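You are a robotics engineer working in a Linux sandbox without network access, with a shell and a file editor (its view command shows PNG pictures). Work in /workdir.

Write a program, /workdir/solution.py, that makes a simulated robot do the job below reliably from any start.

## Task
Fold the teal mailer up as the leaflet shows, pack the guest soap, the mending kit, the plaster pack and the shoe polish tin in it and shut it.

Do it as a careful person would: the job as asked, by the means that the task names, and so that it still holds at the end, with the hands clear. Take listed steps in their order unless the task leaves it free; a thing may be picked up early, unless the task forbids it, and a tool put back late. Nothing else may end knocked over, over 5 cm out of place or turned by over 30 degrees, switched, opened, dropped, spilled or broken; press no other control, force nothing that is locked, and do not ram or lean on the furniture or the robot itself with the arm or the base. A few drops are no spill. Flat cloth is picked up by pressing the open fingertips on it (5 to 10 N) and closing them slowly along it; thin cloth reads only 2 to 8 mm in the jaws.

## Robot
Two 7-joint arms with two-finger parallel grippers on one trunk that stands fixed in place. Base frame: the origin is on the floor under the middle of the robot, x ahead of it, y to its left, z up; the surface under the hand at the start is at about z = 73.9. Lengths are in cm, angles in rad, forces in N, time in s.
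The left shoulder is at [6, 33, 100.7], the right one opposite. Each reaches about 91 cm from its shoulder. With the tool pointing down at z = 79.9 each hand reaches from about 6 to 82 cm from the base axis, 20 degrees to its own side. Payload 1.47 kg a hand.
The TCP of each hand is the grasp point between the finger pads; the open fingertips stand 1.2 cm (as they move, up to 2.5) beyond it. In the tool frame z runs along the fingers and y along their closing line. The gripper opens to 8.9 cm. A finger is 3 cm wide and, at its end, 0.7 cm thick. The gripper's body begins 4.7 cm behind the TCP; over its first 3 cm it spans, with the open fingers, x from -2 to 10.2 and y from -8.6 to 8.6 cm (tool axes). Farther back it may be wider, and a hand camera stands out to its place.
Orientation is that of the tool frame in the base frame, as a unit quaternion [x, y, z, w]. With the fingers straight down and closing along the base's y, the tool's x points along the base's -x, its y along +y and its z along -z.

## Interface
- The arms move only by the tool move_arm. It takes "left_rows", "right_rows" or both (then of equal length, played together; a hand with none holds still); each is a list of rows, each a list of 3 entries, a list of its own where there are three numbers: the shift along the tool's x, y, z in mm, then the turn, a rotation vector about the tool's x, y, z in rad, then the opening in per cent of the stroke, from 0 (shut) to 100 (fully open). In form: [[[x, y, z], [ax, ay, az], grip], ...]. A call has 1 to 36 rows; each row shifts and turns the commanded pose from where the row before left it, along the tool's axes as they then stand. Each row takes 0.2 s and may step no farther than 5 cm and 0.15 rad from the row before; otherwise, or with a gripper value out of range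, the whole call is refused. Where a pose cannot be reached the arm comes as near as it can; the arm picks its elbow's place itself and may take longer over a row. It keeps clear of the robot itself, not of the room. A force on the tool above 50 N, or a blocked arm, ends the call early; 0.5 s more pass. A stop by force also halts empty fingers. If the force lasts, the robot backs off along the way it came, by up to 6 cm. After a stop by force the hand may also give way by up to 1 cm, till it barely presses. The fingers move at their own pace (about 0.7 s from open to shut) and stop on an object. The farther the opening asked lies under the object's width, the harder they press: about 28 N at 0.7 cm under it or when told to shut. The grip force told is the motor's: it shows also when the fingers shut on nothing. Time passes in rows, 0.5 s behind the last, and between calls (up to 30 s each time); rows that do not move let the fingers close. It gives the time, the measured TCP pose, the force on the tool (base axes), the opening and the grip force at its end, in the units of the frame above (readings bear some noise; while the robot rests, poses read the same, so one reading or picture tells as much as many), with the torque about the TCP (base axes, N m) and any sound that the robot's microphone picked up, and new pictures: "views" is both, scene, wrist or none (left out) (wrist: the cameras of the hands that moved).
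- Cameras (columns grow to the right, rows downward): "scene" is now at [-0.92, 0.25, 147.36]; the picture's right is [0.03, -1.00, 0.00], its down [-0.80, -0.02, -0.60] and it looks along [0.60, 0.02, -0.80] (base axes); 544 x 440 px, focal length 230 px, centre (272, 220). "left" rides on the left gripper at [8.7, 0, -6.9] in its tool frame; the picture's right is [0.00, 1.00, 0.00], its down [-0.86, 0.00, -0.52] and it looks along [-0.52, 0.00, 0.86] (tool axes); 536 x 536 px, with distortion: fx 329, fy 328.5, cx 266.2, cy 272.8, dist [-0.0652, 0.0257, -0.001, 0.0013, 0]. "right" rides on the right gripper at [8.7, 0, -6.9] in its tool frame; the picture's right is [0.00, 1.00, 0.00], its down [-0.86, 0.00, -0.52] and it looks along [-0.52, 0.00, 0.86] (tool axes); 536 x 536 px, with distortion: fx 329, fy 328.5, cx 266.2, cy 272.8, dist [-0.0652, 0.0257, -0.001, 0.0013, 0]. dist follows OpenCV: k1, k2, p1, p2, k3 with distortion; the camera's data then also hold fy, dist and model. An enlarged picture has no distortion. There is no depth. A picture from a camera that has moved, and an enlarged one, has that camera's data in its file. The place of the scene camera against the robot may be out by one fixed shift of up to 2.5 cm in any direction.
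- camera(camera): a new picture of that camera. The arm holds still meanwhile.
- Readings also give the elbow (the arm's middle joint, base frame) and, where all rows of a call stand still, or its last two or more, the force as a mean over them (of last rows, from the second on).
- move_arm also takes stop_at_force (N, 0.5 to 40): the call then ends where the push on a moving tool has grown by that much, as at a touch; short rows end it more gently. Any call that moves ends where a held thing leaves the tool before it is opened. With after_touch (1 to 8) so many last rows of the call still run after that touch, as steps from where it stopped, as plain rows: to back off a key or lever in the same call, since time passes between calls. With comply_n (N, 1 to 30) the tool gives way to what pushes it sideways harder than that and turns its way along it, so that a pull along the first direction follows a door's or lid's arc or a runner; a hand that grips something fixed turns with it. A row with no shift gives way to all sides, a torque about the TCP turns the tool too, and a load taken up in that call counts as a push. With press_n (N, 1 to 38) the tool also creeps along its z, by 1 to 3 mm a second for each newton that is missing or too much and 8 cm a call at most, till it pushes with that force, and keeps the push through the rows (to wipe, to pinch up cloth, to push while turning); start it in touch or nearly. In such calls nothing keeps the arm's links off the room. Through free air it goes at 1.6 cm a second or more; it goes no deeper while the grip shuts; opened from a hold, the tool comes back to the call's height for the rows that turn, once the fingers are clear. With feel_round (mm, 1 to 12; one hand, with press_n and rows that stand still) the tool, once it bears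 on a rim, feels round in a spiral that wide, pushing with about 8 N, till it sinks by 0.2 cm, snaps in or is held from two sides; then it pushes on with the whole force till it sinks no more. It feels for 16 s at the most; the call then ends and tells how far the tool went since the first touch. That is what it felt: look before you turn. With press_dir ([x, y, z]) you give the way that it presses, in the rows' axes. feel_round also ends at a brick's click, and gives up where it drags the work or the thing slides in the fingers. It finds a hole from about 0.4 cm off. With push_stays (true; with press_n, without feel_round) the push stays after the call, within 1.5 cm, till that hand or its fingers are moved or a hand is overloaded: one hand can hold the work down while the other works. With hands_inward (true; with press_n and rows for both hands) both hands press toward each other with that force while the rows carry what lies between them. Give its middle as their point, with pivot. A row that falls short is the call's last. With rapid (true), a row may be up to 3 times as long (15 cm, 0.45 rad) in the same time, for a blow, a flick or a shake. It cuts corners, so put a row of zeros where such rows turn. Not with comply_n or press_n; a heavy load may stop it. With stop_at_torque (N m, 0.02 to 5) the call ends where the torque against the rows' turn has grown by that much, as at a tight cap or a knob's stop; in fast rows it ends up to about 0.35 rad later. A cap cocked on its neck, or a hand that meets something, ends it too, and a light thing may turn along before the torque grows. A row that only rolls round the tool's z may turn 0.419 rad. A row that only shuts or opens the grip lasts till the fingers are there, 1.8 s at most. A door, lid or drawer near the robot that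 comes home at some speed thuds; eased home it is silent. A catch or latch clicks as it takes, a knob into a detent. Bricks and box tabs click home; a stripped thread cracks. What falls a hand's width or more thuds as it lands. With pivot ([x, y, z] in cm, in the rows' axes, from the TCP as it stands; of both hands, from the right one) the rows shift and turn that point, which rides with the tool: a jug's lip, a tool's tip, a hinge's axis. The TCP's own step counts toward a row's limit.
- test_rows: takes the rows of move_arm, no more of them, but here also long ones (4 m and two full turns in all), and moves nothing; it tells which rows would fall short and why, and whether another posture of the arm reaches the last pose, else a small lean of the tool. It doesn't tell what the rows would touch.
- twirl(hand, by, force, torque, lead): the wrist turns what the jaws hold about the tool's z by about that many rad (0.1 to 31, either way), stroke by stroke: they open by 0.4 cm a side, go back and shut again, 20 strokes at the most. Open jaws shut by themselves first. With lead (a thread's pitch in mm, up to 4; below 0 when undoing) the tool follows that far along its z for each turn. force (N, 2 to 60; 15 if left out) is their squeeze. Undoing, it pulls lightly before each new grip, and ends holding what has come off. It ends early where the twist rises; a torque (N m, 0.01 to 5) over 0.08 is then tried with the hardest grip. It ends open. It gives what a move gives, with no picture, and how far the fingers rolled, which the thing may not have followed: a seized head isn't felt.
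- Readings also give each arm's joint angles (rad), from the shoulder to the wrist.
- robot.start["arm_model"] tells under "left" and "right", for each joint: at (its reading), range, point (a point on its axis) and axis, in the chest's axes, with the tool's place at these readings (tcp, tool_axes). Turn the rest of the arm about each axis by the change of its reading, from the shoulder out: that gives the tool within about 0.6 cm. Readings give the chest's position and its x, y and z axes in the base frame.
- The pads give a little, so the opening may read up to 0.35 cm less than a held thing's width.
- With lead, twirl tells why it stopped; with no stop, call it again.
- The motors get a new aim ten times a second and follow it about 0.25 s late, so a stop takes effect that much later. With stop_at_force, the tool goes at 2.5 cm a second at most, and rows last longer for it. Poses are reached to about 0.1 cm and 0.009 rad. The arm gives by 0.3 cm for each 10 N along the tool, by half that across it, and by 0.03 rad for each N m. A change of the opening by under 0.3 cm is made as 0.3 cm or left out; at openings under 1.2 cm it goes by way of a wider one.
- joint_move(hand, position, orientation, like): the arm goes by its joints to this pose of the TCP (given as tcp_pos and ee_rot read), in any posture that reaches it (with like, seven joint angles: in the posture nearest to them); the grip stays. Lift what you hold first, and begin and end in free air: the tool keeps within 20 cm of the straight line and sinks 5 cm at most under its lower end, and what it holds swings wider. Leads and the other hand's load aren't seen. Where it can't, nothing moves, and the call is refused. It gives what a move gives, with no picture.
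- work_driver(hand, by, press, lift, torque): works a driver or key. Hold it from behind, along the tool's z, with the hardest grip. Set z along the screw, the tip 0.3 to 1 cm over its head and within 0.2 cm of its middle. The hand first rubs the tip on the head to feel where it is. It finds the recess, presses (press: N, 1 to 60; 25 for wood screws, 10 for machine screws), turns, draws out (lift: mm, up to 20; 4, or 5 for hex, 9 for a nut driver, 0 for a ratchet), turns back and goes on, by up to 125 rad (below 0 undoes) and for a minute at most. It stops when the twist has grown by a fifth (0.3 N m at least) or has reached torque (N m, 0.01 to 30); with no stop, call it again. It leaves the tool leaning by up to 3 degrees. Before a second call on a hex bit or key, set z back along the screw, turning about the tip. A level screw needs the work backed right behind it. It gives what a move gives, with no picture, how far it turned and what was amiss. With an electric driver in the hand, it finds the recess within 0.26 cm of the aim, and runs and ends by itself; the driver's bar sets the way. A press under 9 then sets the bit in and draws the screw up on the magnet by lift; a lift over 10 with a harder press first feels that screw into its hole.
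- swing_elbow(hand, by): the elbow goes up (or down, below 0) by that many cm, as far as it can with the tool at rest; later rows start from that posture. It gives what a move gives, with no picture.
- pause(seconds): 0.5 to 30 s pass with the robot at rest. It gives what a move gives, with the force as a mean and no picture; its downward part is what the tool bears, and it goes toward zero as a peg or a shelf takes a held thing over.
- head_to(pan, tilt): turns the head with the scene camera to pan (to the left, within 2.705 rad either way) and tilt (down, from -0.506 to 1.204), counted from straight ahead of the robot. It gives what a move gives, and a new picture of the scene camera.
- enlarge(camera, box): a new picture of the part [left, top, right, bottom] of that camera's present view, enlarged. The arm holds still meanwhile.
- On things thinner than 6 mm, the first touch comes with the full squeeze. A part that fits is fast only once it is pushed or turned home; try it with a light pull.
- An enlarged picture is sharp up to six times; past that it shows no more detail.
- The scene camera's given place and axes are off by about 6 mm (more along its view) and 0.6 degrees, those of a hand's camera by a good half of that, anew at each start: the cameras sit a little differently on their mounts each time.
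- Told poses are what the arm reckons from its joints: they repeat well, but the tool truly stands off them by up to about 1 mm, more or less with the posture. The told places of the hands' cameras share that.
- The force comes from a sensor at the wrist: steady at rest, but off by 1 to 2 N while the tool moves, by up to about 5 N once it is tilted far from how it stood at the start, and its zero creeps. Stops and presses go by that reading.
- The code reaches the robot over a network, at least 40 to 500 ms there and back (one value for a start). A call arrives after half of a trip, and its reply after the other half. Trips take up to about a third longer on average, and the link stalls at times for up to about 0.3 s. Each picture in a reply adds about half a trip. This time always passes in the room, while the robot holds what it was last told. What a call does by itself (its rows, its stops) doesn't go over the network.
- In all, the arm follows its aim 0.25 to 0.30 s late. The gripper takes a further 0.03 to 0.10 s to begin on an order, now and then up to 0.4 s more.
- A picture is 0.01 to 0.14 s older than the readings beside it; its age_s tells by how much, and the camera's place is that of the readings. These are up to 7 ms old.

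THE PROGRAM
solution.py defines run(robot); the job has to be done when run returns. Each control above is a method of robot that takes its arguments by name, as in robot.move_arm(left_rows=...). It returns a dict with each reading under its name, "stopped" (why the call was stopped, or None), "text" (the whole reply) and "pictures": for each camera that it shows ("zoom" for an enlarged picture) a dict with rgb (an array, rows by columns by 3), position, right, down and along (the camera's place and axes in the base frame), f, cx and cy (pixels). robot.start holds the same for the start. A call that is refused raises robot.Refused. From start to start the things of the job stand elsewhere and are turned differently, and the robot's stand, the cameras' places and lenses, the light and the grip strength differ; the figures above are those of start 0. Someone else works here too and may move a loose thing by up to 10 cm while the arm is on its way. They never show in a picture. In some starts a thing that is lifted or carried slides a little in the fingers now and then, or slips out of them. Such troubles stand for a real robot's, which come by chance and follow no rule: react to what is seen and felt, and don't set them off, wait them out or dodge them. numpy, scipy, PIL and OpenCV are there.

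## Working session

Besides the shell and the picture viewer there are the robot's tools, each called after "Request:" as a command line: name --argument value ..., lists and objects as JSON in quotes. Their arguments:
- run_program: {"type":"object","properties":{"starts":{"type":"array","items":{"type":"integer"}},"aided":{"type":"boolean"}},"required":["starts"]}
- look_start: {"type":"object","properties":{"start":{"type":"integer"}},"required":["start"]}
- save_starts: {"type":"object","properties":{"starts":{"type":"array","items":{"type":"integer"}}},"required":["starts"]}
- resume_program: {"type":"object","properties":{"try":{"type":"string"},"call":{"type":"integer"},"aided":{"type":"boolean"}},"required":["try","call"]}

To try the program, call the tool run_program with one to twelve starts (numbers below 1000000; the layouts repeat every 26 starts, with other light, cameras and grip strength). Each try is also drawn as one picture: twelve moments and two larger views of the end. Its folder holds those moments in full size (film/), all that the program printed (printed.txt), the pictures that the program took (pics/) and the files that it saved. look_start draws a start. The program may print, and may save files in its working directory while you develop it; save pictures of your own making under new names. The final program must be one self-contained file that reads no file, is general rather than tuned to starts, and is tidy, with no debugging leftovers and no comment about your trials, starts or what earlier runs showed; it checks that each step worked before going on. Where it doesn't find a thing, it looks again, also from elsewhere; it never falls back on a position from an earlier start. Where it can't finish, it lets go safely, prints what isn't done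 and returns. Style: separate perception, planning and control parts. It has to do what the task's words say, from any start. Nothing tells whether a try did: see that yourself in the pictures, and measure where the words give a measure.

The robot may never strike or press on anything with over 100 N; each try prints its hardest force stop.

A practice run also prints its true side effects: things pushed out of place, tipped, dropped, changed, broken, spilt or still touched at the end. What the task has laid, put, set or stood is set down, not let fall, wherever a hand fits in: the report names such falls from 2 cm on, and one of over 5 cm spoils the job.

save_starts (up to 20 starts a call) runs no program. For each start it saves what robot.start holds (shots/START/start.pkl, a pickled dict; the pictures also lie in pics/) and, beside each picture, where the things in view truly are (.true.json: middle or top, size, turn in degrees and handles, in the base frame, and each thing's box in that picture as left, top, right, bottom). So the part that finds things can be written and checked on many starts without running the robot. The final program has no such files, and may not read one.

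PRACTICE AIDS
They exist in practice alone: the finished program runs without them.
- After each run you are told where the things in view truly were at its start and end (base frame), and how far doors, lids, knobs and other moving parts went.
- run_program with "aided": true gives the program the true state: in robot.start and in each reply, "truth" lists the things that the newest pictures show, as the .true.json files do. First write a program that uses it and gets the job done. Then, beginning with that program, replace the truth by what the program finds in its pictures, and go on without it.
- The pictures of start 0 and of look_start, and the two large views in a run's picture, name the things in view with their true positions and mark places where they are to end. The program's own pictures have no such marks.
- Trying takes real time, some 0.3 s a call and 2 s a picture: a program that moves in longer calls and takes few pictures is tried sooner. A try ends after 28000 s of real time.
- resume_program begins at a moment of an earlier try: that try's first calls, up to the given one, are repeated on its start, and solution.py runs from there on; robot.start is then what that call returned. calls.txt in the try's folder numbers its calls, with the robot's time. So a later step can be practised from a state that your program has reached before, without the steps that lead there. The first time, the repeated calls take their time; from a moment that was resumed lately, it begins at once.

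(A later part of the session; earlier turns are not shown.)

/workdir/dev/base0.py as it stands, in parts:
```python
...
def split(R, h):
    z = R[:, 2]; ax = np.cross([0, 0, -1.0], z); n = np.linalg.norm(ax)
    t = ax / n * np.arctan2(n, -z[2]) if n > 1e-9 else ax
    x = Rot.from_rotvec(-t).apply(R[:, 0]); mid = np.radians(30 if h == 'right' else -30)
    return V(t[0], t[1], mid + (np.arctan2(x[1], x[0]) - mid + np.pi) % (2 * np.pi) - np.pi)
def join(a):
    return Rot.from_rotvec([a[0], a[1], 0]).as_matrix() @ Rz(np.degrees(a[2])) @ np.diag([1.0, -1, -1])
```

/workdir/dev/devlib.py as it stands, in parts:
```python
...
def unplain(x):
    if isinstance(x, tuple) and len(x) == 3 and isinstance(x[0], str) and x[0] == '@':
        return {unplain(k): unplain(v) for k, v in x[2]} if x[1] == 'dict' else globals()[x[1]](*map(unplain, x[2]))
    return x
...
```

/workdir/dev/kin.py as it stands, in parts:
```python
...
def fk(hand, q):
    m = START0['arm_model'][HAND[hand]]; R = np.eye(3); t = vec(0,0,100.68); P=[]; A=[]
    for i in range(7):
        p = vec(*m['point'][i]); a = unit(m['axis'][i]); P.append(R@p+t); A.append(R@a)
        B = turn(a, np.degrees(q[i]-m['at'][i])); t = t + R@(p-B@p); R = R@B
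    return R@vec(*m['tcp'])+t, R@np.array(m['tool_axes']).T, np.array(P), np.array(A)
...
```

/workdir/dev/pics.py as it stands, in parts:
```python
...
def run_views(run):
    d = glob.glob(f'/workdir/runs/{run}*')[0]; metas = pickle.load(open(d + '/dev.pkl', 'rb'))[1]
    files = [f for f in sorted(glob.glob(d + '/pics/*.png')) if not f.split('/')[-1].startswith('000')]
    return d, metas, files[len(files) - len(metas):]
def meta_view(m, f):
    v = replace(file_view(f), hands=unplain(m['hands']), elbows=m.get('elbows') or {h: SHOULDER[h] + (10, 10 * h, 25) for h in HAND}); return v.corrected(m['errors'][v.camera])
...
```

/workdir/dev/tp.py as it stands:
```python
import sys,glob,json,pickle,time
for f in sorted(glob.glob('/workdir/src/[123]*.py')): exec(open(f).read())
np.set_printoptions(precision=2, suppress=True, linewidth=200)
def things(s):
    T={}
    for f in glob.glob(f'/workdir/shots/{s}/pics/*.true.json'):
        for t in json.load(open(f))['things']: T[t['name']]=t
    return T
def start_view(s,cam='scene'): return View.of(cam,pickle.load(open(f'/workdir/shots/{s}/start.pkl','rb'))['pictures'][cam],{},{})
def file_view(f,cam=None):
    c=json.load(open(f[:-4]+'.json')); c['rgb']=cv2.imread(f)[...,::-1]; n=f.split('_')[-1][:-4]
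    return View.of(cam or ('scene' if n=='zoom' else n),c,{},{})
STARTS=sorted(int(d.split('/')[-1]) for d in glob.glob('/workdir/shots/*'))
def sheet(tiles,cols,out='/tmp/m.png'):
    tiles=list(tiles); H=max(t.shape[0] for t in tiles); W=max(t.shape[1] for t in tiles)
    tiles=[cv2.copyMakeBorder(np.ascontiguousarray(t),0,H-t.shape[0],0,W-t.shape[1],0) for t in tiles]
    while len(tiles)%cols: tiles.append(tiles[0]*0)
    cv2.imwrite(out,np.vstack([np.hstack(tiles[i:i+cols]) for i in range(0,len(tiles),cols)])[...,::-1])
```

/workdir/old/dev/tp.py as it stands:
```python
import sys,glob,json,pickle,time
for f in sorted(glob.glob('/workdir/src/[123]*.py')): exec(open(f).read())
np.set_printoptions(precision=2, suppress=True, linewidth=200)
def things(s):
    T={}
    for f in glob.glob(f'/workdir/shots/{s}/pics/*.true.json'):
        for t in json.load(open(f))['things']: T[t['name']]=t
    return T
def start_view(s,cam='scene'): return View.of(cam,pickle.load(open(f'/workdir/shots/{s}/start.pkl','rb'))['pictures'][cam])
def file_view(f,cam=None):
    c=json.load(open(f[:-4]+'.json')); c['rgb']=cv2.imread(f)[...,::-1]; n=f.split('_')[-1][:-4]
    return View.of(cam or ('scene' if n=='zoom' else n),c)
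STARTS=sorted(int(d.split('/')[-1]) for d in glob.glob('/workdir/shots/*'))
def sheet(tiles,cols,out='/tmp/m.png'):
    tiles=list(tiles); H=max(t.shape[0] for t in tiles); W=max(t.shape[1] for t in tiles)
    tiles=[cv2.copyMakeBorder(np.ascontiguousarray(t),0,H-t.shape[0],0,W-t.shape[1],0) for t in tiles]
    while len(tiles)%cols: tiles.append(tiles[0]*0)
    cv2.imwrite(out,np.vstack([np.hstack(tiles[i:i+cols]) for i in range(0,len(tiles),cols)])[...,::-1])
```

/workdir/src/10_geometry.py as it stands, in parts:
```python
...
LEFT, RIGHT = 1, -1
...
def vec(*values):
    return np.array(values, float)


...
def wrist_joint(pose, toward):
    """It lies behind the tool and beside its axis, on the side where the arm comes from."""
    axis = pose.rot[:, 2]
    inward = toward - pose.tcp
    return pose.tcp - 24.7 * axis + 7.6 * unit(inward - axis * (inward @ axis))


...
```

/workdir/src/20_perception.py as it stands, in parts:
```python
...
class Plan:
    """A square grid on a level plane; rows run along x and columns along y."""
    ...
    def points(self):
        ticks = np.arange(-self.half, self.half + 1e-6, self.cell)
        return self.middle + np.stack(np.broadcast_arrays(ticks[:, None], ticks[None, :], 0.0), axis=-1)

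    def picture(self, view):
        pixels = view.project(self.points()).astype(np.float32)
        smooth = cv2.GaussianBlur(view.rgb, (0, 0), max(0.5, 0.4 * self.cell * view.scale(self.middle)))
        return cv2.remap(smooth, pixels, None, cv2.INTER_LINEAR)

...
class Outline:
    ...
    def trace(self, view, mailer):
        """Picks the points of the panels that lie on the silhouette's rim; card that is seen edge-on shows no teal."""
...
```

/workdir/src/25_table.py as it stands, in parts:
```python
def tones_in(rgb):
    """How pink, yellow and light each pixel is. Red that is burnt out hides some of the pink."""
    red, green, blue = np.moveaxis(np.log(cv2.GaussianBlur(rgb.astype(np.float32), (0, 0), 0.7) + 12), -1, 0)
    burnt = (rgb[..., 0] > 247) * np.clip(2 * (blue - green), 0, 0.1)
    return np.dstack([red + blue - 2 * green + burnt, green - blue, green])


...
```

Request:
run_program --starts '[4,3,6,11,13]' --aided true

```text
start 4: the program ran to its end; ended at 307 s after 157 calls; force stops 0; side effects: none; picture: runs/043_start4/film.png
truly, at the start (base frame, cm): teal mailer middle [59.0, 8.1, 73.2], turned 140.0 degrees; guest soap middle [52.4, 38.3, 73.9], turned -27.0 degrees; teal mailer inside top [58.7, 7.8, 73.3], turned 140.0 degrees; mending kit middle [75.1, 42.7, 73.9], turned -140.0 degrees; plaster pack middle [65.7, -15.0, 73.9], turned 115.0 degrees; shoe polish tin middle [57.9, -20.7, 73.9], turned 37.0 degrees; teal mailer right inner wall middle [44.2, 20.6, 73.2], turned to 0.0 degrees (shut 90.0, open 0.0); teal mailer right wall top middle [46.7, 18.4, 73.2], turned to 0.0 degrees (shut 90.0, open 0.0); teal mailer right outer wall middle [49.3, 16.3, 73.2], turned to -0.0 degrees (shut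 90.0, open 0.0); teal mailer right front ear middle [55.5, 21.9, 73.2], turned to -0.0 degrees (shut 90.0, open 0.0); teal mailer tuck flap middle [43.0, -10.7, 73.2], turned to -0.0 degrees (shut 90.0, open 0.0); teal mailer lid middle [48.1, -4.7, 73.2], turned to -0.0 degrees (shut 90.0, open 0.0); teal mailer right back ear middle [44.7, 9.2, 73.2], turned to 0.0 degrees (shut 90.0, open 0.0); teal mailer left lid wing middle [56.3, -11.6, 73.2], turned to 0.0 degrees (shut 90.0, open 0.0); teal mailer right lid wing middle [40.0, 2.2, 73.2], turned to 0.0 degrees (shut 90.0, open 0.0); teal mailer back wall middle [53.5, 1.6, 73.2], turned to -0.0 degrees (shut 90.0, open 0.0)
truly, at the end (base frame, cm): teal mailer middle [52.1, 0.0, 73.2], turned -90.0 degrees; guest soap middle [52.4, 38.3, 73.9], turned -27.0 degrees; teal mailer inside top [52.5, 0.0, 73.3], turned -90.0 degrees; mending kit middle [75.1, 42.7, 73.9], turned -140.0 degrees; plaster pack middle [56.9, -36.0, 73.9], turned 115.0 degrees; shoe polish tin middle [66.3, -29.2, 73.9], turned 38.0 degrees; teal mailer right lid wing middle [63.0, -10.7, 83.0], turned to -0.8 degrees (shut 90.0, open 0.0); teal mailer right back ear middle [58.6, -11.6, 75.9], turned to -1.2 degrees (shut 90.0, open 0.0); teal mailer right inner wall middle [52.0, -19.3, 73.3], turned to 0.0 degrees (shut 90.0, open 0.0); teal mailer right wall top middle [52.0, -16.0, 73.2], turned to -0.0 degrees (shut 90.0, open 0.0); teal mailer right outer wall middle [52.0, -12.6, 73.2], turned to 0.5 degrees (shut 90.0, open 0.0); teal mailer right front ear middle [45.5, -11.5, 75.9], turned to -12.8 degrees (shut 90.0, open 0.0); teal mailer lid middle [63.0, 0.0, 83.0], turned to -15.2 degrees (shut 90.0, open 0.0);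 teal mailer tuck flap middle [67.7, 0.0, 89.3], turned to 0.8 degrees (shut 90.0, open 0.0); teal mailer back wall middle [58.6, 0.0, 76.0], turned to 67.7 degrees (shut 90.0, open 0.0); teal mailer front wall middle [46.0, 0.0, 76.1], turned to 77.1 degrees (shut 90.0, open 0.0)
truly, parts that move: teal mailer right inner wall turns from 90 (shut) to 0 (open) degrees: 0 at the start, 0 to 0 on the way, 0 at the end; teal mailer right wall top turns from 90 (shut) to 0 (open) degrees: 0 at the start, -0.2 to 0 on the way, -0 at the end; teal mailer right outer wall turns from 90 (shut) to 0 (open) degrees: -0 at the start, -0 to 0.6 on the way, 0.5 at the end; teal mailer right front ear turns from 90 (shut) to 0 (open) degrees: -0 at the start, -29.3 to 0.1 on the way, -12.8 at the end; teal mailer tuck flap turns from 90 (shut) to 0 (open) degrees: -0 at the start, -0 to 0.8 on the way, 0.8 at the end; teal mailer lid turns from 90 (shut) to 0 (open) degrees: -0 at the start, -35.8 to 0.6 on the way, -15.2 at the end; teal mailer right back ear turns from 90 (shut) to 0 (open) degrees: 0 at the start, -3.4 to 0.1 on the way, -1.2 at the end; teal mailer left lid wing turns from 90 (shut) to 0 (open) degrees: 0 at the start, 0 to 0.4 on the way, 0.4 at the end
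Setback: stopped in row 4 (right hand): the arm was blocked (forearm on something outside); the commanded pose is now the measured one
Setback: stopped in row 2 (right hand): the arm was blocked; the commanded pose is now the measured one
Setback: stopped in row 3 (right hand): the arm was blocked; the commanded pose is now the measured one
Setback: stopped in row 4 (right hand): the arm was blocked; the commanded pose is now the measured one
Setback: stopped in row 2 (right hand): the arm was blocked (forearm on something outside); the commanded pose is now the measured one
GAVE UP 3 folding the back wall

start 3: the program ran to its end; ended at 666 s after 324 calls; force stops 0; side effects: none; picture: runs/043_start3/film.png
truly, at the start (base frame, cm): teal mailer middle [55.9, -7.3, 74.2], turned -88.0 degrees; guest soap middle [53.7, 21.1, 75.0], turned -120.0 degrees; teal mailer inside top [56.3, -7.2, 74.4], turned -88.0 degrees; mending kit middle [80.1, 25.5, 74.9], turned 43.0 degrees; plaster pack middle [51.2, -49.0, 74.9], turned 21.0 degrees; shoe polish tin middle [60.1, -41.2, 74.9], turned -43.0 degrees; teal mailer right front ear middle [48.0, -19.1, 74.2], turned to -0.0 degrees (shut 90.0, open 0.0); teal mailer right inner wall middle [56.6, -26.6, 74.2], turned to 0.0 degrees (shut 90.0, open 0.0); teal mailer right wall top middle [56.4, -23.3, 74.2], turned to 0.0 degrees (shut 90.0, open 0.0); teal mailer right outer wall middle [56.3, -19.9, 74.2], turned to -0.0 degrees (shut 90.0, open 0.0); teal mailer left front ear middle [47.2, 4.1, 74.2], turned to -0.0 degrees (shut 90.0, open 0.0); teal mailer left inner wall middle [55.3, 12.1, 74.2], turned to 0.0 degrees (shut 90.0, open 0.0); teal mailer front wall middle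 [47.5, -7.5, 74.2], turned to 0.0 degrees (shut 90.0, open 0.0); teal mailer left wall top middle [55.4, 8.8, 74.2], turned to 0.0 degrees (shut 90.0, open 0.0); teal mailer right back ear middle [64.6, -18.6, 74.2], turned to 0.0 degrees (shut 90.0, open 0.0); teal mailer left outer wall middle [55.5, 5.4, 74.2], turned to -0.0 degrees (shut 90.0, open 0.0)
truly, at the end (base frame, cm): teal mailer middle [49.8, 1.0, 74.2], turned -89.0 degrees; guest soap middle [64.0, 31.5, 75.0], turned -119.0 degrees; teal mailer inside top [50.2, 1.0, 74.4], turned -89.0 degrees; mending kit middle [80.1, 25.5, 74.9], turned 43.0 degrees; plaster pack middle [51.2, -49.0, 74.9], turned 21.0 degrees; shoe polish tin middle [60.1, -41.2, 74.9], turned -43.0 degrees; teal mailer left wall top middle [49.6, 15.1, 78.8], turned to 38.3 degrees (shut 90.0, open 0.0); teal mailer right inner wall middle [50.1, -18.4, 74.3], turned to -0.0 degrees (shut 90.0, open 0.0); teal mailer left inner wall middle [49.7, 12.5, 80.5], turned to 69.6 degrees (shut 90.0, open 0.0); teal mailer left lid wing middle [61.5, 11.8, 83.6], turned to -0.1 degrees (shut 90.0, open 0.0); teal mailer right wall top middle [50.0, -15.0, 74.3], turned to 0.0 degrees (shut 90.0, open 0.0); teal mailer left outer wall middle [49.7, 12.8, 76.3], turned to 43.4 degrees (shut 90.0, open 0.0); teal mailer right lid wing middle [61.7, -9.5, 83.6], turned to 0.3 degrees (shut 90.0, open 0.0); teal mailer left back ear middle [54.5, 10.5, 77.9], turned to 84.5 degrees (shut 90.0, open 0.0); teal mailer left front ear middle [46.0, 10.3, 77.6], turned to 86.9 degrees (shut 90.0, open 0.0); teal mailer right outer wall middle [50.0, -11.7, 74.3], turned to 0.7 degrees (shut 90.0, open 0.0)
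truly, parts that move: teal mailer right front ear turns from 90 (shut) to 0 (open) degrees: -0 at the start, -28.3 to 172 on the way, 88.6 at the end; teal mailer right inner wall turns from 90 (shut) to 0 (open) degrees: 0 at the start, 0 to 0 on the way, -0 at the end; teal mailer right wall top turns from 90 (shut) to 0 (open) degrees: 0 at the start, 0 to 0 on the way, 0 at the end; teal mailer right outer wall turns from 90 (shut) to 0 (open) degrees: -0 at the start, -0 to 6.7 on the way, 0.7 at the end; teal mailer left front ear turns from 90 (shut) to 0 (open) degrees: -0 at the start, -28.3 to 171.1 on the way, 86.9 at the end; teal mailer left inner wall turns from 90 (shut) to 0 (open) degrees: 0 at the start, 0 to 119.2 on the way, 69.6 at the end; teal mailer front wall turns from 90 (shut) to 0 (open) degrees: 0 at the start, 0 to 147.7 on the way, 78 at the end; teal mailer left wall top turns from 90 (shut) to 0 (open) degrees: 0 at the start, 0 to 98 on the way, 38.3 at the end
Setback: something is in the hand's way
Setback: something is in the hand's way
Setback: something is in the hand's way
Setback: something is in the hand's way
Setback: something is in the hand's way
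GAVE UP 6 locking the left wall

start 6: the program ran to its end; ended at 671 s after 314 calls; force stops 0; side effects: none; picture: runs/043_start6/film.png
truly, at the start (base frame, cm): teal mailer middle [51.9, 0.7, 74.4], turned -72.0 degrees; guest soap middle [56.6, 22.8, 75.1], turned 40.0 degrees; teal mailer inside top [52.3, 0.8, 74.5], turned -72.0 degrees; mending kit middle [69.3, 23.6, 75.1], turned -103.0 degrees; plaster pack middle [66.1, -36.9, 75.1], turned 150.0 degrees; shoe polish tin middle [70.8, -12.0, 75.1], turned -112.0 degrees; teal mailer left wall top middle [47.1, 16.0, 74.4], turned to 0.0 degrees (shut 90.0, open 0.0); teal mailer left inner wall middle [46.1, 19.1, 74.4], turned to 0.0 degrees (shut 90.0, open 0.0); teal mailer left outer wall middle [48.1, 12.7, 74.4], turned to -0.0 degrees (shut 90.0, open 0.0); teal mailer right inner wall middle [57.8, -17.8, 74.4], turned to 0.0 degrees (shut 90.0, open 0.0); teal mailer left front ear middle [40.5, 9.3, 74.4], turned to -0.0 degrees (shut 90.0, open 0.0); teal mailer left back ear middle [56.4, 14.3, 74.4], turned to 0.0 degrees (shut 90.0, open 0.0); teal mailer right wall top middle [56.8, -14.6, 74.4], turned to 0.0 degrees (shut 90.0, open 0.0); teal mailer right outer wall middle [55.7, -11.4, 74.4], turned to -0.0 degrees (shut 90.0, open 0.0); teal mailer left lid wing middle [64.7, 15.9, 74.4], turned to 0.0 degrees (shut 90.0, open 0.0); teal mailer right back ear middle [63.3, -7.9, 74.4], turned to 0.0 degrees (shut 90.0, open 0.0)
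truly, at the end (base frame, cm): teal mailer middle [51.9, 0.4, 74.4], turned -88.0 degrees; mending kit middle [49.6, 4.3, 75.4], turned 91.0 degrees; teal mailer left wall top middle [51.5, 9.6, 80.5], turned to 92.0 degrees (shut 90.0, open 0.0); teal mailer right wall top middle [52.3, -8.9, 80.5], turned to 87.5 degrees (shut 90.0, open 0.0); teal mailer left outer wall middle [51.5, 10.0, 77.4], turned to 89.6 degrees (shut 90.0, open 0.0); teal mailer right outer wall middle [52.3, -9.2, 77.4], turned to 89.6 degrees (shut 90.0, open 0.0); teal mailer left inner wall middle [51.5, 9.2, 77.4], turned to 87.3 degrees (shut 90.0, open 0.0); teal mailer left lid wing middle [51.7, 8.8, 78.0], turned to 90.4 degrees (shut 90.0, open 0.0); teal mailer right inner wall middle [52.2, -8.5, 77.5], turned to 91.9 degrees (shut 90.0, open 0.0); teal mailer right lid wing middle [52.3, -8.1, 78.0], turned to 90.5 degrees (shut 90.0, open 0.0)
truly, parts that move: teal mailer left wall top turns from 90 (shut) to 0 (open) degrees: 0 at the start, 0 to 98 on the way, 92 at the end; teal mailer left inner wall turns from 90 (shut) to 0 (open) degrees: 0 at the start, 0 to 102.7 on the way, 87.3 at the end; teal mailer left outer wall turns from 90 (shut) to 0 (open) degrees: -0 at the start, -0.2 to 90.5 on the way, 89.6 at the end; teal mailer right inner wall turns from 90 (shut) to 0 (open) degrees: 0 at the start, 0 to 109.4 on the way, 91.9 at the end; teal mailer left front ear turns from 90 (shut) to 0 (open) degrees: -0 at the start, -27.2 to 170.1 on the way, 89.5 at the end; teal mailer left back ear turns from 90 (shut) to 0 (open) degrees: 0 at the start, -1.1 to 168.5 on the way, 89.5 at the end; teal mailer right wall top turns from 90 (shut) to 0 (open) degrees: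 0 at the start, 0 to 98.6 on the way, 87.5 at the end; teal mailer right outer wall turns from 90 (shut) to 0 (open) degrees: -0 at the start, -0 to 90.4 on the way, 89.6 at the end
finished

start 11: the program ran to its end; ended at 781 s after 314 calls; force stops 0; side effects: none; picture: runs/043_start11/film.png
truly, at the start (base frame, cm): teal mailer middle [60.4, 8.3, 73.4], turned -120.0 degrees; guest soap middle [52.2, 49.3, 74.1], turned -129.0 degrees; teal mailer inside top [60.7, 8.1, 73.5], turned -120.0 degrees; mending kit middle [60.4, 33.0, 74.1], turned 52.0 degrees; plaster pack middle [87.5, -14.4, 74.1], turned -168.0 degrees; shoe polish tin middle [64.2, -23.4, 74.1], turned -155.0 degrees; teal mailer right wall top middle [52.5, -5.6, 73.4], turned to 0.0 degrees (shut 90.0, open 0.0); teal mailer right inner wall middle [50.8, -8.5, 73.4], turned to 0.0 degrees (shut 90.0, open 0.0); teal mailer right outer wall middle [54.1, -2.7, 73.4], turned to -0.0 degrees (shut 90.0, open 0.0); teal mailer right back ear middle [61.9, -5.9, 73.4], turned to 0.0 degrees (shut 90.0, open 0.0); teal mailer right front ear middle [47.4, 2.3, 73.4], turned to -0.0 degrees (shut 90.0, open 0.0); teal mailer right lid wing middle [69.7, -9.3, 73.4], turned to 0.0 degrees (shut 90.0, open 0.0); teal mailer back wall middle [67.7, 4.1, 73.4], turned to -0.0 degrees (shut 90.0, open 0.0); teal mailer front wall middle [53.1, 12.5, 73.4], turned to 0.0 degrees (shut 90.0, open 0.0); teal mailer lid middle [74.9, 0.0, 73.4], turned to -0.0 degrees (shut 90.0, open 0.0); teal mailer left front ear middle [58.9, 22.5, 73.4], turned to -0.0 degrees (shut 90.0, open 0.0)
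truly, at the end (base frame, cm): teal mailer middle [54.5, 0.3, 73.4], turned -91.0 degrees; mending kit middle [52.5, 4.5, 74.4], turned -91.0 degrees; teal mailer left wall top middle [54.7, 9.6, 79.5], turned to 86.9 degrees (shut 90.0, open 0.0); teal mailer right wall top middle [54.3, -9.0, 79.5], turned to 87.7 degrees (shut 90.0, open 0.0); teal mailer left outer wall middle [54.7, 9.9, 76.4], turned to 89.6 degrees (shut 90.0, open 0.0); teal mailer right outer wall middle [54.3, -9.3, 76.4], turned to 89.5 degrees (shut 90.0, open 0.0); teal mailer left inner wall middle [54.6, 9.2, 76.5], turned to 92.4 degrees (shut 90.0, open 0.0); teal mailer left lid wing middle [54.7, 8.6, 77.0], turned to 93.1 degrees (shut 90.0, open 0.0); teal mailer right inner wall middle [54.3, -8.6, 76.5], turned to 91.6 degrees (shut 90.0, open 0.0); teal mailer right lid wing middle [54.4, -8.1, 77.0], turned to 92.4 degrees (shut 90.0, open 0.0)
truly, parts that move: teal mailer right wall top turns from 90 (shut) to 0 (open) degrees: 0 at the start, 0 to 98.9 on the way, 87.7 at the end; teal mailer right inner wall turns from 90 (shut) to 0 (open) degrees: 0 at the start, 0 to 108.7 on the way, 91.6 at the end; teal mailer right outer wall turns from 90 (shut) to 0 (open) degrees: -0 at the start, -0 to 90.4 on the way, 89.5 at the end; teal mailer right back ear turns from 90 (shut) to 0 (open) degrees: 0 at the start, -1 to 163.5 on the way, 89.5 at the end; teal mailer right front ear turns from 90 (shut) to 0 (open) degrees: -0 at the start, -31.5 to 171.1 on the way, 89.5 at the end; teal mailer right lid wing turns from 90 (shut) to 0 (open) degrees: 0 at the start, -5.7 to 172 on the way, 92.4 at the end; teal mailer back wall turns from 90 (shut) to 0 (open) degrees: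 -0 at the start, -0.4 to 91.3 on the way, 91 at the end; teal mailer front wall turns from 90 (shut) to 0 (open) degrees: 0 at the start, -0.1 to 148.5 on the way, 89.3 at the end
finished

start 13: the program ran to its end; ended at 715 s after 309 calls; force stops 0; side effects: none; picture: runs/043_start13/film.png
truly, at the start (base frame, cm): teal mailer middle [58.5, -2.8, 73.8], turned -162.0 degrees; guest soap middle [55.2, 23.9, 74.6], turned -80.0 degrees; teal mailer inside top [58.6, -3.2, 74.0], turned -162.0 degrees; mending kit middle [67.5, 30.7, 74.5], turned -82.0 degrees; plaster pack middle [57.1, -49.4, 74.5], turned -121.0 degrees; shoe polish tin middle [45.2, -34.6, 74.5], turned 43.0 degrees; teal mailer right back ear middle [50.0, -14.4, 73.8], turned to 0.0 degrees (shut 90.0, open 0.0); teal mailer right lid wing middle [53.6, -22.1, 73.8], turned to 0.0 degrees (shut 90.0, open 0.0); teal mailer right inner wall middle [40.1, -8.9, 73.8], turned to -0.0 degrees (shut 90.0, open 0.0); teal mailer right wall top middle [43.2, -7.9, 73.8], turned to -0.0 degrees (shut 90.0, open 0.0); teal mailer right front ear middle [44.8, 1.4, 73.8], turned to -0.0 degrees (shut 90.0, open 0.0); teal mailer right outer wall middle [46.4, -6.8, 73.8], turned to -0.0 degrees (shut 90.0, open 0.0); teal mailer front wall middle [55.8, 5.2, 73.8], turned to 0.0 degrees (shut 90.0, open 0.0); teal mailer lid middle [63.7, -18.7, 73.8], turned to -0.0 degrees (shut 90.0, open 0.0); teal mailer back wall middle [61.1, -10.9, 73.8], turned to -0.0 degrees (shut 90.0, open 0.0); teal mailer left front ear middle [66.9, 8.7, 73.8], turned to -0.0 degrees (shut 90.0, open 0.0)
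truly, at the end (base frame, cm): teal mailer middle [52.9, 0.2, 73.8], turned -91.0 degrees; mending kit middle [51.5, 4.3, 74.8], turned -91.0 degrees; teal mailer left wall top middle [53.0, 9.5, 79.9], turned to 88.8 degrees (shut 90.0, open 0.0); teal mailer right wall top middle [52.8, -9.1, 79.9], turned to 88.6 degrees (shut 90.0, open 0.0); teal mailer left outer wall middle [53.0, 9.8, 76.9], turned to 89.5 degrees (shut 90.0, open 0.0); teal mailer right outer wall middle [52.8, -9.4, 76.9], turned to 89.5 degrees (shut 90.0, open 0.0); teal mailer left inner wall middle [53.0, 9.1, 76.9], turned to 90.5 degrees (shut 90.0, open 0.0); teal mailer left lid wing middle [53.1, 8.6, 77.5], turned to 91.4 degrees (shut 90.0, open 0.0); teal mailer right inner wall middle [52.8, -8.7, 77.0], turned to 90.8 degrees (shut 90.0, open 0.0); teal mailer right lid wing middle [52.9, -8.2, 77.5], turned to 90.9 degrees (shut 90.0, open 0.0)
truly, parts that move: teal mailer right back ear turns from 90 (shut) to 0 (open) degrees: 0 at the start, -1.1 to 159.7 on the way, 89.5 at the end; teal mailer right lid wing turns from 90 (shut) to 0 (open) degrees: 0 at the start, -5.3 to 172 on the way, 90.9 at the end; teal mailer right inner wall turns from 90 (shut) to 0 (open) degrees: -0 at the start, -0 to 109.8 on the way, 90.8 at the end; teal mailer right wall top turns from 90 (shut) to 0 (open) degrees: -0 at the start, -0 to 98.5 on the way, 88.6 at the end; teal mailer right front ear turns from 90 (shut) to 0 (open) degrees: -0 at the start, -26 to 172 on the way, 89.5 at the end; teal mailer right outer wall turns from 90 (shut) to 0 (open) degrees: -0 at the start, -0 to 90.5 on the way, 89.5 at the end; teal mailer front wall turns from 90 (shut) to 0 (open) degrees: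 0 at the start, 0 to 146.5 on the way, 89.3 at the end; teal mailer lid turns from 90 (shut) to 0 (open) degrees: -0 at the start, -25.4 to 91.5 on the way, 91.5 at the end
Setback: stopped in row 17 (right hand): the held thing left the tool; the commanded pose is now the measured one
finished
```

```bash
cd /workdir; dev/t 043_start4 3 | grep -B6 -m1 blocked | cut -c1-125; dev/t 043_start4 3 2 | head -14 | sed -E 's/ \[[^ ]*\]g[0-9]+ \[/ [/' | cut -c1-90 | tail -9; dev/t 043_start3 6 | sed -n '15,32p' | sed -E 's/M\[[^ ]* //' | cut -c1-150
```

```text
96  _pinch:468 lw0.32 rw0.29 M[44.9,0.0,90.1]y0t38 F=68 lFE=-13 rW=22 
97  fold_back_wall:626 lF-2,1,-1w0.32 rF2,0,3w0.32 M[51.8,0.0,73.2]y-1t0 F=78 LID=-26 lFE=-13 rFE=-13 rW=-6 
98  fold_back_wall:626 lw0.32 rw0.29 M[52.1,0.1,73.3]y0t1 B=73 F=78 LID=-14 lFE=-13 
99  _unpinch:490 lF1,1,2w0.29 rw4.99 M[52.1,0.1,73.3]y0t1 B=62 F=78 lFE=-13 
100  _unpinch:490 lw3.01 rw4.99 M[52.1,0.1,73.2]y0t0 F=78 lFE=-13 
102 2 m0.90 d0.0,-0.1,-0 B=61(62) 0.3s
103  rest:443 lF2,2,0w2.48 rw3.81 M[52.1,0.1,73.2]y0t0 F=78 lFE=-13 the right forearm leant on something, up to 37 N stopped 
92 m0.94 
93 fold_back_wall:620 [-0.8,1.4,1.1,1.4,0.0,1.3,0.4][61.79,-19.69,82.62]g0
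94 _pinch:466 [-0.9,1.4,1.1,1.4,0.0,1.3,0.4][61.77,-19.71,82.62]g0
95 _approach:473 [-0.8,1.4,1.1,1.6,0.0,1.1,0.4][59.65,-12.29,80.46]g0
96 _pinch:468 [-0.8,1.4,1.1,1.6,0.0,1.1,0.4][59.75,-12.44,80.5]g24
97 fold_back_wall:626 [-1.2,1.8,1.3,2.0,-0.2,0.8,-1.9][52.94,-12.85,84.14]g23
98 fold_back_wall:626 [-1.0,1.7,1.3,1.7,0.1,0.8,-1.3][62.41,-12.76,84.31]g24
99 _unpinch:490 [-1.1,1.6,1.3,1.7,0.1,1.0,-1.3][62.51,-19.61,84.48]g0
100 _unpinch:490 [-1.1,1.6,1.3,1.7,0.1,1.0,-1.3][62.52,-19.61,84.47]g0
151  _hold_walls_up:736 rw0.32 B=79 F=78 LID=-10 
152  _hold_walls_up:737 rF0,0,7w0.32 B=90 F=89 LID=-10 
153  _raise_side:669 rF0,-1,6w0.32 B=90 F=90 rOUT=6 
154  _raise_side:671 rF0,-1,6w0.32 F=90 lOUT=3 rOUT=7 
155  _raise_side:672 rF0,-1,5w0.32 B=90 F=90 lIN=7 lOUT=21 lTOP=8 
156  _raise_side:673 rF0,0,5w0.32 lIN=6 lOUT=85 lTOP=7 
157  _raise_side:674 lF0,1,2w6.05 rF0,-1,6w0.32 lIN=10 lTOP=67 
158  _roll_side:686 lF0,-1,3w2.48 rF0,0,5w0.32 lIN=39 lTOP=98 
159  _roll_side:687 lw2.84 rF0,0,6w0.32 F=90 lIN=62 lTOP=98 
160  lock_side:718 lw2.84 rF-1,-1,9w0.32 F=90 lIN=61 lTOP=98 
161  _click_home:693 lF-1,2,-1w0.92 rF0,1,7w0.32 lIN=110 lTOP=70 
162  _click_home:696 lF1,-5,0w1.12 rF0,3,6w0.32 lIN=109 lTOP=69 
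163  _click_home:697 rF-1,2,6w0.32 lIN=62 lOUT=51 lTOP=54 
164  _click_home:698 lF-6,6,22w0.00 rF0,2,5w0.32 lIN=65 lOUT=51 lTOP=55 
165  _click_home:699 rF0,2,6w0.32 lIN=63 lOUT=51 lTOP=55 
166  _approach:473 lF0,1,2w2.84 rw0.32 lIN=58 lOUT=47 lTOP=62 stopped in row 9 (left hand): TOUCH; 
167  _release:581 lw4.00 rw0.32 lIN=59 lOUT=44 lTOP=56 
168  _release:584 lw4.00 rw0.32 B=92 F=92 lIN=59 
```

```bash
cd /workdir && python3 - <<'E'
exec(open('dev/pics.py').read())
d,metas,files=run_views('043_start4')
for m in metas:
    if m['step']==3: print(m['call'],m['elbows'][-1],wrist_joint(unplain(m['hands'])[-1],m['elbows'][-1]))
E
dev/t 043_start4 3 2 | grep -E "^(103|10[4-9]|11[0-2]) " | sed -E 's/ \[[^ ]*\]g[0-9]+ \[/ [/' | cut -c1-80 | sed -n '1p;5,9p'; for r in 042_start5 042_start9 042_start0 043_start3 043_start6 043_start11 043_start13; do dev/t $r '6|7' | grep -E "_click_home:69[3-7]|_click_home:692" | grep -oE "[lr]F-?[0-9]+,-?[0-9]+,-?[0-9]+w[01]\.[0-9]+|[lr]TOP=[0-8][0-9]" | grep -v "w0.[0-4]" | tr '\n' ' ' | cut -c1-200; echo; done; ls runs/043_start4/film
```

```text
87 [  8.8 -51.6 123.8] [ 43.28 -45.34 122.97]
88 [  8.8 -51.6 123.8] [ 43.28 -45.34 122.97]
92 [  8.8 -51.6 123.8] [ 43.28 -45.34 122.97]
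101 [ 24.21 -56.3   97.39] [ 55.66 -44.35  87.43]
102 [ 24.21 -56.3   97.39] [ 55.66 -44.35  87.43]
109 [ 22.39 -57.79 102.72] [ 54.1  -46.29  92.89]
116 [ 22.09 -57.31 106.51] [ 53.15 -44.29  96.54]
124 [  8.71 -41.5  129.08] [ 43.13 -43.75 122.78]
127 [  8.71 -41.5  129.08] [ 43.12 -43.73 122.79]
128 [  8.71 -41.5  129.08] [ 43.12 -43.73 122.79]
129 [  8.71 -41.5  129.08] [ 43.12 -43.73 122.79]
130 [  8.71 -41.5  129.08] [ 43.12 -43.73 122.79]
134 [  8.71 -41.5  129.08] [ 43.11 -43.74 122.79]
143 [ 24.29 -56.2   97.4 ] [ 55.8  -44.34  87.33]
144 [ 24.29 -56.2   97.4 ] [ 55.8  -44.34  87.33]
151 [ 22.6  -57.6  103.11] [ 54.24 -46.27  93.05]
103 rest:443 [-1.2,1.5,1.3,1.8,0.0,1.0,-1.2][61.21,-22.48,86.19]g0
107 _release:581 [-1.2,1.5,1.3,1.8,0.0,1.0,-1.2][60.54,-22.2,86.56]g0
108 rest:443 [-1.2,1.4,1.3,1.8,0.0,1.0,-1.2][60.18,-22.02,86.43]g0
109 m0.90 
109 m0.90 
109 m0.90 
lF-1,2,0w0.91 lTOP=71 lF0,-4,2w1.27 lTOP=80 lTOP=80 lF-1,2,3w0.96 rF1,-2,0w0.91 rTOP=71 lF0,-3,0w0.96 rF1,4,0w1.27 rTOP=78 rTOP=79 

lF0,2,-1w0.92 lTOP=71 lF0,-3,0w1.29 lTOP=80 lTOP=80 rTOP=70 lF0,-3,0w0.97 rF0,3,1w1.31 rTOP=81 rTOP=81 

lF0,1,-2w0.92 lTOP=72 lF1,-3,0w1.36 lTOP=80 lTOP=80 lF0,2,0w0.96 rTOP=72 lF0,-2,0w0.96 rF0,3,1w1.32 rTOP=81 rTOP=81 

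lF-1,2,-1w0.92 lTOP=70 lF1,-5,0w1.12 lTOP=69 lTOP=54 lF-1,-2,-2w0.95 lTOP=60 lF0,-3,0w1.37 lTOP=62 lTOP=40 lF0,0,-2w0.92 lTOP=66 lF0,-2,0w1.37 lTOP=69 lTOP=40 lF0,0,-2w0.92 lTOP=63 lF0,-2,0w1.44 lTOP=

lTOP=78 lF2,-3,0w1.31 lTOP=82 lTOP=82 rTOP=71 lF0,-4,0w0.96 rF0,3,2w1.31 rTOP=80 rTOP=80 

lF0,3,0w0.96 lTOP=71 lF0,-3,1w1.28 lTOP=80 lTOP=80 lF-1,2,1w0.96 rF0,-2,-1w0.92 rTOP=71 lF0,-3,0w0.96 rF0,3,0w1.32 rTOP=78 rTOP=79 

lF1,2,-1w0.91 lTOP=72 lF1,-3,1w1.28 lTOP=80 lTOP=80 rTOP=70 lF1,-3,0w0.96 rF0,4,2w1.28 rTOP=80 rTOP=80 

00_0s.png
01_19s.png
02_46s.png
03_60s.png
04_78s.png
05_105s.png
06_127s.png
07_158s.png
08_186s.png
09_222s.png
10_272s.png
11_307s.png
```

```bash
cd /workdir && python3 - <<'E'
exec(open('dev/pics.py').read())
d,metas,files=run_views('042_start4')
a=cv2.imread('runs/043_start4/film/08_186s.png')[...,::-1]; print(a.shape)
sheet([cv2.resize(a,None,fx=400/a.shape[0],fy=400/a.shape[0],interpolation=cv2.INTER_AREA),cv2.resize(meta_view(metas[4],files[4]).rgb,(494,400))],2)
E
```

```text
(400, 640, 3)
```

View /tmp/m.png

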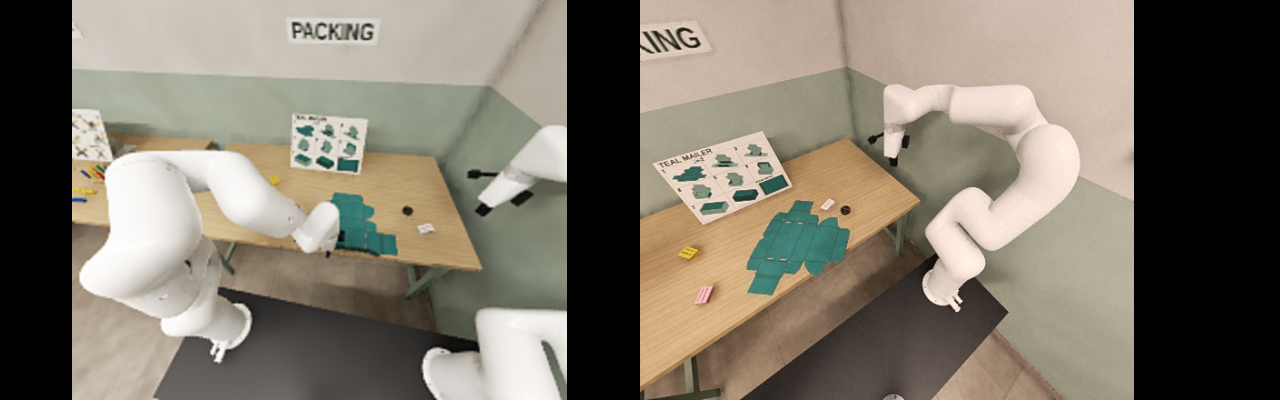

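```bash
cd /workdir; grep -nE "^def |^class |    def " dev/kin.py | cut -c1-110; sed -n '/^def fk/,/^def /p' dev/kin.py | head -14 | cut -c1-170; python3 - <<'E'
exec(open('dev/tp.py').read())
out=''
for s in STARTS[:26]:
    v=start_view(s); P=Plan(vec(75,-50,74),50,0.5); t=tones_in(P.picture(v)); w=(t[...,1]>np.percentile(t[...,1],85)-0.12)&(t[...,2]>np.percentile(t[...,2],85)-0.7)
    w=ndimage.binary_opening(w,iterations=3); p=P.points()[w]; k=p[:,1].argmin(); out+=f"{s}:({p[k,0]:.0f},{p[k,1]:.0f}) "
print(out)
E
```

```text
8:def fk(hand, q):
15:def ik(hand, q, tcp, rot, iters=12):
35:def boxpts(x,y,z,d=0.6):
38:def tube(a,b,r,d=0.8):
45:def hand_parts(w):
58:def world_parts(pose): return {k:v@pose.rot.T+pose.tcp for k,v in hand_parts(pose.width).items()}
59:def poly_dist(P2,poly):
64:def card_clear(site,pose,folds,skip=()):
74:def arm_pts(P): return np.vstack([tube(P[3],P[4],4.5,2),tube(P[4],P[6]+unit(P[4]-P[6])*5,4.5,2)])
75:def hands_clear(a,b,Pa=None,Pb=None):
83:class Fake:
85:    def __init__(s):
88:    def reset(s): s.stat={h:dict(err=0,stretch=0,lim=9,j=0,jump=0,j6=9) for h in HAND}; s.hh=(99,'','')
89:    def pose(s,h): p,R,w=s.t[h]; return Pose(p+R[:,2]*finger_reach(w),R,w)
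90:    def move_arm(s,left_rows=None,right_rows=None,**kw):
106:    def joint_move(s,hand,position,orientation,like):
110:    def report(s):
114:def nm(n): return n if isinstance(n,str) else n[0]+('L' if n[1]>0 else 'R')
115:def clear_str(site,pose,folds,skip=(),under=1.0):
def fk(hand, q):
    m = START0['arm_model'][HAND[hand]]; R = np.eye(3); t = vec(0,0,100.68); P=[]; A=[]
    for i in range(7):
        p = vec(*m['point'][i]); a = unit(m['axis'][i]); P.append(R@p+t); A.append(R@a)
        B = turn(a, np.degrees(q[i]-m['at'][i])); t = t + R@(p-B@p); R = R@B
    return R@vec(*m['tcp'])+t, R@np.array(m['tool_axes']).T, np.array(P), np.array(A)
RANGE = np.array(START0['arm_model']['left']['range'])
def ik(hand, q, tcp, rot, iters=12):
0:(40,-72) 1:(45,-74) 2:(100,-80) 3:(86,-82) 4:(40,-56) 5:(38,-66) 6:(102,-72) 7:(87,-76) 8:(41,-63) 9:(34,-100) 10:(96,-85) 11:(50,-58) 12:(55,-72) 13:(100,-78) 14:(38,-64) 15:(48,-75) 16:(100,-72) 17:(52,-58) 18:(86,-80) 19:(44,-64) 20:(39,-65) 21:(39,-74) 22:(39,-70) 23:(47,-70) 24:(40,-74) 25:(36,-72) 
```

```bash
cd /workdir && sed -n 15,34p dev/kin.py | cut -c1-190; sed -n 90,113p dev/kin.py | cut -c1-260
```

```text
def ik(hand, q, tcp, rot, iters=12):
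    q = q.copy()
    for it in range(iters):
        p,R,P,A = fk(hand,q)
        e = np.r_[(tcp-p)/30, cv2.Rodrigues(rot@R.T)[0].ravel()]
        if it>1 and np.abs(e).max()<3e-4: break
        J = np.vstack([np.cross(A,p-P).T/30, A.T])
        W = np.ones(7)
        for _ in range(2):
            Jw = J*W; Ji = Jw.T@np.linalg.inv(Jw@Jw.T+4e-4*np.eye(6)); dq = Ji@e
            if it<2:
                g = np.zeros(7); g[:3] = np.cross(A[:3],P[3]-P[:3])@vec(0,0.35*hand,1)/30*NULLGAIN
                lim = np.maximum(0,np.abs(q-RANGE.mean(1))-(np.ptp(RANGE,axis=1)/2-0.4)); g -= np.sign(q-RANGE.mean(1))*lim*0.5
                dq += (np.eye(7)-Ji@Jw)@(g*W)
            hit = (q+dq<RANGE[:,0])|(q+dq>RANGE[:,1])
            if not hit.any(): break
            W[hit]=0
        q = np.clip(q+dq*min(1,0.3/(np.abs(dq).max()+1e-9)),RANGE[:,0],RANGE[:,1]); q[3]=max(q[3],0.42)
    p,R,P,A = fk(hand,q)
    return q, np.linalg.norm(tcp-p)+30*np.linalg.norm(cv2.Rodrigues(rot@R.T)[0]), P
    def move_arm(s,left_rows=None,right_rows=None,**kw):
        rows={h:r for h,r in ((LEFT,left_rows),(RIGHT,right_rows)) if r}
        n=len(next(iter(rows.values()))); s.time+=n*.2+.8
        for i in range(n):
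            for h,r in rows.items():
                sh,tw,g=r[i]; assert np.linalg.norm(sh)<=50 and np.linalg.norm(tw)<=.15,(sh,tw)
                p,R,w=s.t[h]; s.t[h]=(p+R@vec(*sh)/10,R@Rotation.from_rotvec(tw).as_matrix(),g*.0888)
                q,err,P=ik(h,s.q[h],*s.t[h][:2]); st=s.stat[h]; st['jump']=max(st['jump'],np.abs(q-s.q[h]).max()); s.q[h]=q; s.P[h]=P
                st['err']=max(st['err'],err); st['j6']=min(st['j6'],q[5]); st['stretch']=max(st['stretch'],np.linalg.norm(P[4]-P[0]))
                mg=np.minimum(q-RANGE[:,0],RANGE[:,1]-q)
                if mg.min()<st['lim']: st['lim']=mg.min(); st['j']=mg.argmin()+1
            if i%2==0 or i==n-1: s.hh=min(s.hh,hands_clear(s.pose(LEFT),s.pose(RIGHT),s.P[LEFT],s.P[RIGHT]))
        r={'text':'','stopped':None,'time_s':s.time}
        for h in HAND:
            p,R,w=s.t[h]; n=HAND[h]; r.update({n+'_tcp_pos':p,n+'_ee_rot':Rotation.from_matrix(R).as_quat(),n+'_gripper_width':w,n+'_force':[0,0,0],n+'_elbow':s.P[h][3],n+'_joint angles':s.q[h]})
        return r
    def joint_move(s,hand,position,orientation,like):
        h=LEFT if hand=='left' else RIGHT; s.t[h]=(vec(*position),Rotation.from_quat(orientation).as_matrix(),s.t[h][2]); s.q[h]=vec(*like)
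        s.q[h]=ik(h,s.q[h],*s.t[h][:2],40)[0]
        return s.move_arm(**{hand+'_rows':[[[0,0,0],[0,0,0],s.t[h][2]/.0888]]})
    def report(s):
        o=' '.join(f"{HAND[h][0]}["+(f"str{st['stretch']:.1f}" if st['stretch']>61 else '')+(f" J{st['j']}:{st['lim']:.2f}" if st['lim']<.15 else '')+(f" SING{st['j6']:.2f}" if st['j6']<.25 else '')+(f" ERR{st['err']:.1f}" if st['err']>.15 else '')+(f" JUMP{st
        if s.hh[0]<4: o+=f" hh{s.hh[0]:.1f}:{s.hh[1]}/{s.hh[2]}"
        s.reset(); return o.replace('l[]','').replace('r[]','').strip()
```

```bash
cd /workdir && cat > dev/ext.py <<'E'
"""right arm's sideways extent in real runs: dev/ext.py RUNS"""
exec(open('/workdir/dev/pics.py').read()); _a=sys.argv[1:]; exec(open('/workdir/dev/kin.py').read())
import re as _re
W={}
for run in _a:
    for l in open(glob.glob(f'/workdir/runs/{run}*')[0]+'/trace.txt'):
        p=l.split(' ## ')
        if len(p)<3: continue
        q=_re.findall(r'\[((?:-?[\d.]+,){6}-?[\d.]+)\]',p[1]); _,_,P,A=fk(RIGHT,vec(*eval(q[1]))); b=P[4]+A[4]*((P[3]-P[4])@A[4])
        e=max(-b[1]+4.5,-P[3][1]+6,-P[4][1]+6); k=p[0].split()[1]+p[0].split()[3].split(':')[0]
        if e>W.get(k,(0,))[0]: W[k]=(e,run[-2:])
print(' '.join(f"{k}={e:.0f}({r})" for k,(e,r) in W.items() if e>60))
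E
python3 dev/ext.py 043_start4; python3 dev/ext.py 043_start6 043_start11 042_start5 042_start0
```

```text
s2rest=60(t4) s3_take=60(t4) s3_pinch=64(t4) s3_approach=61(t4) s3fold_back_wall=67(t4) s3_unpinch=68(t4) s3rest=69(t4) s3_release=69(t4) s3_withdraw=69(t4)
s1rest=65(t6) s2rest=65(t5) s3_take=63(t0) s3_pinch=64(t0) s3_approach=63(t0) s3fold_back_wall=68(t6) s3_unpinch=69(t5) s4_fold_ear=68(t5) s4_unpinch=65(t5) s7_raise_side=72(t0) s7lock_side=61(11) s7rest=60(11) s8_pinch=65(t5) s8_approach=61(t5) s8_unpinch=65(t5) s8_fold_wing=70(t5) s12_reach_for=67(t6) s12_pick=67(t6) s12rest=60(t6) s13rest=67(t0)
```

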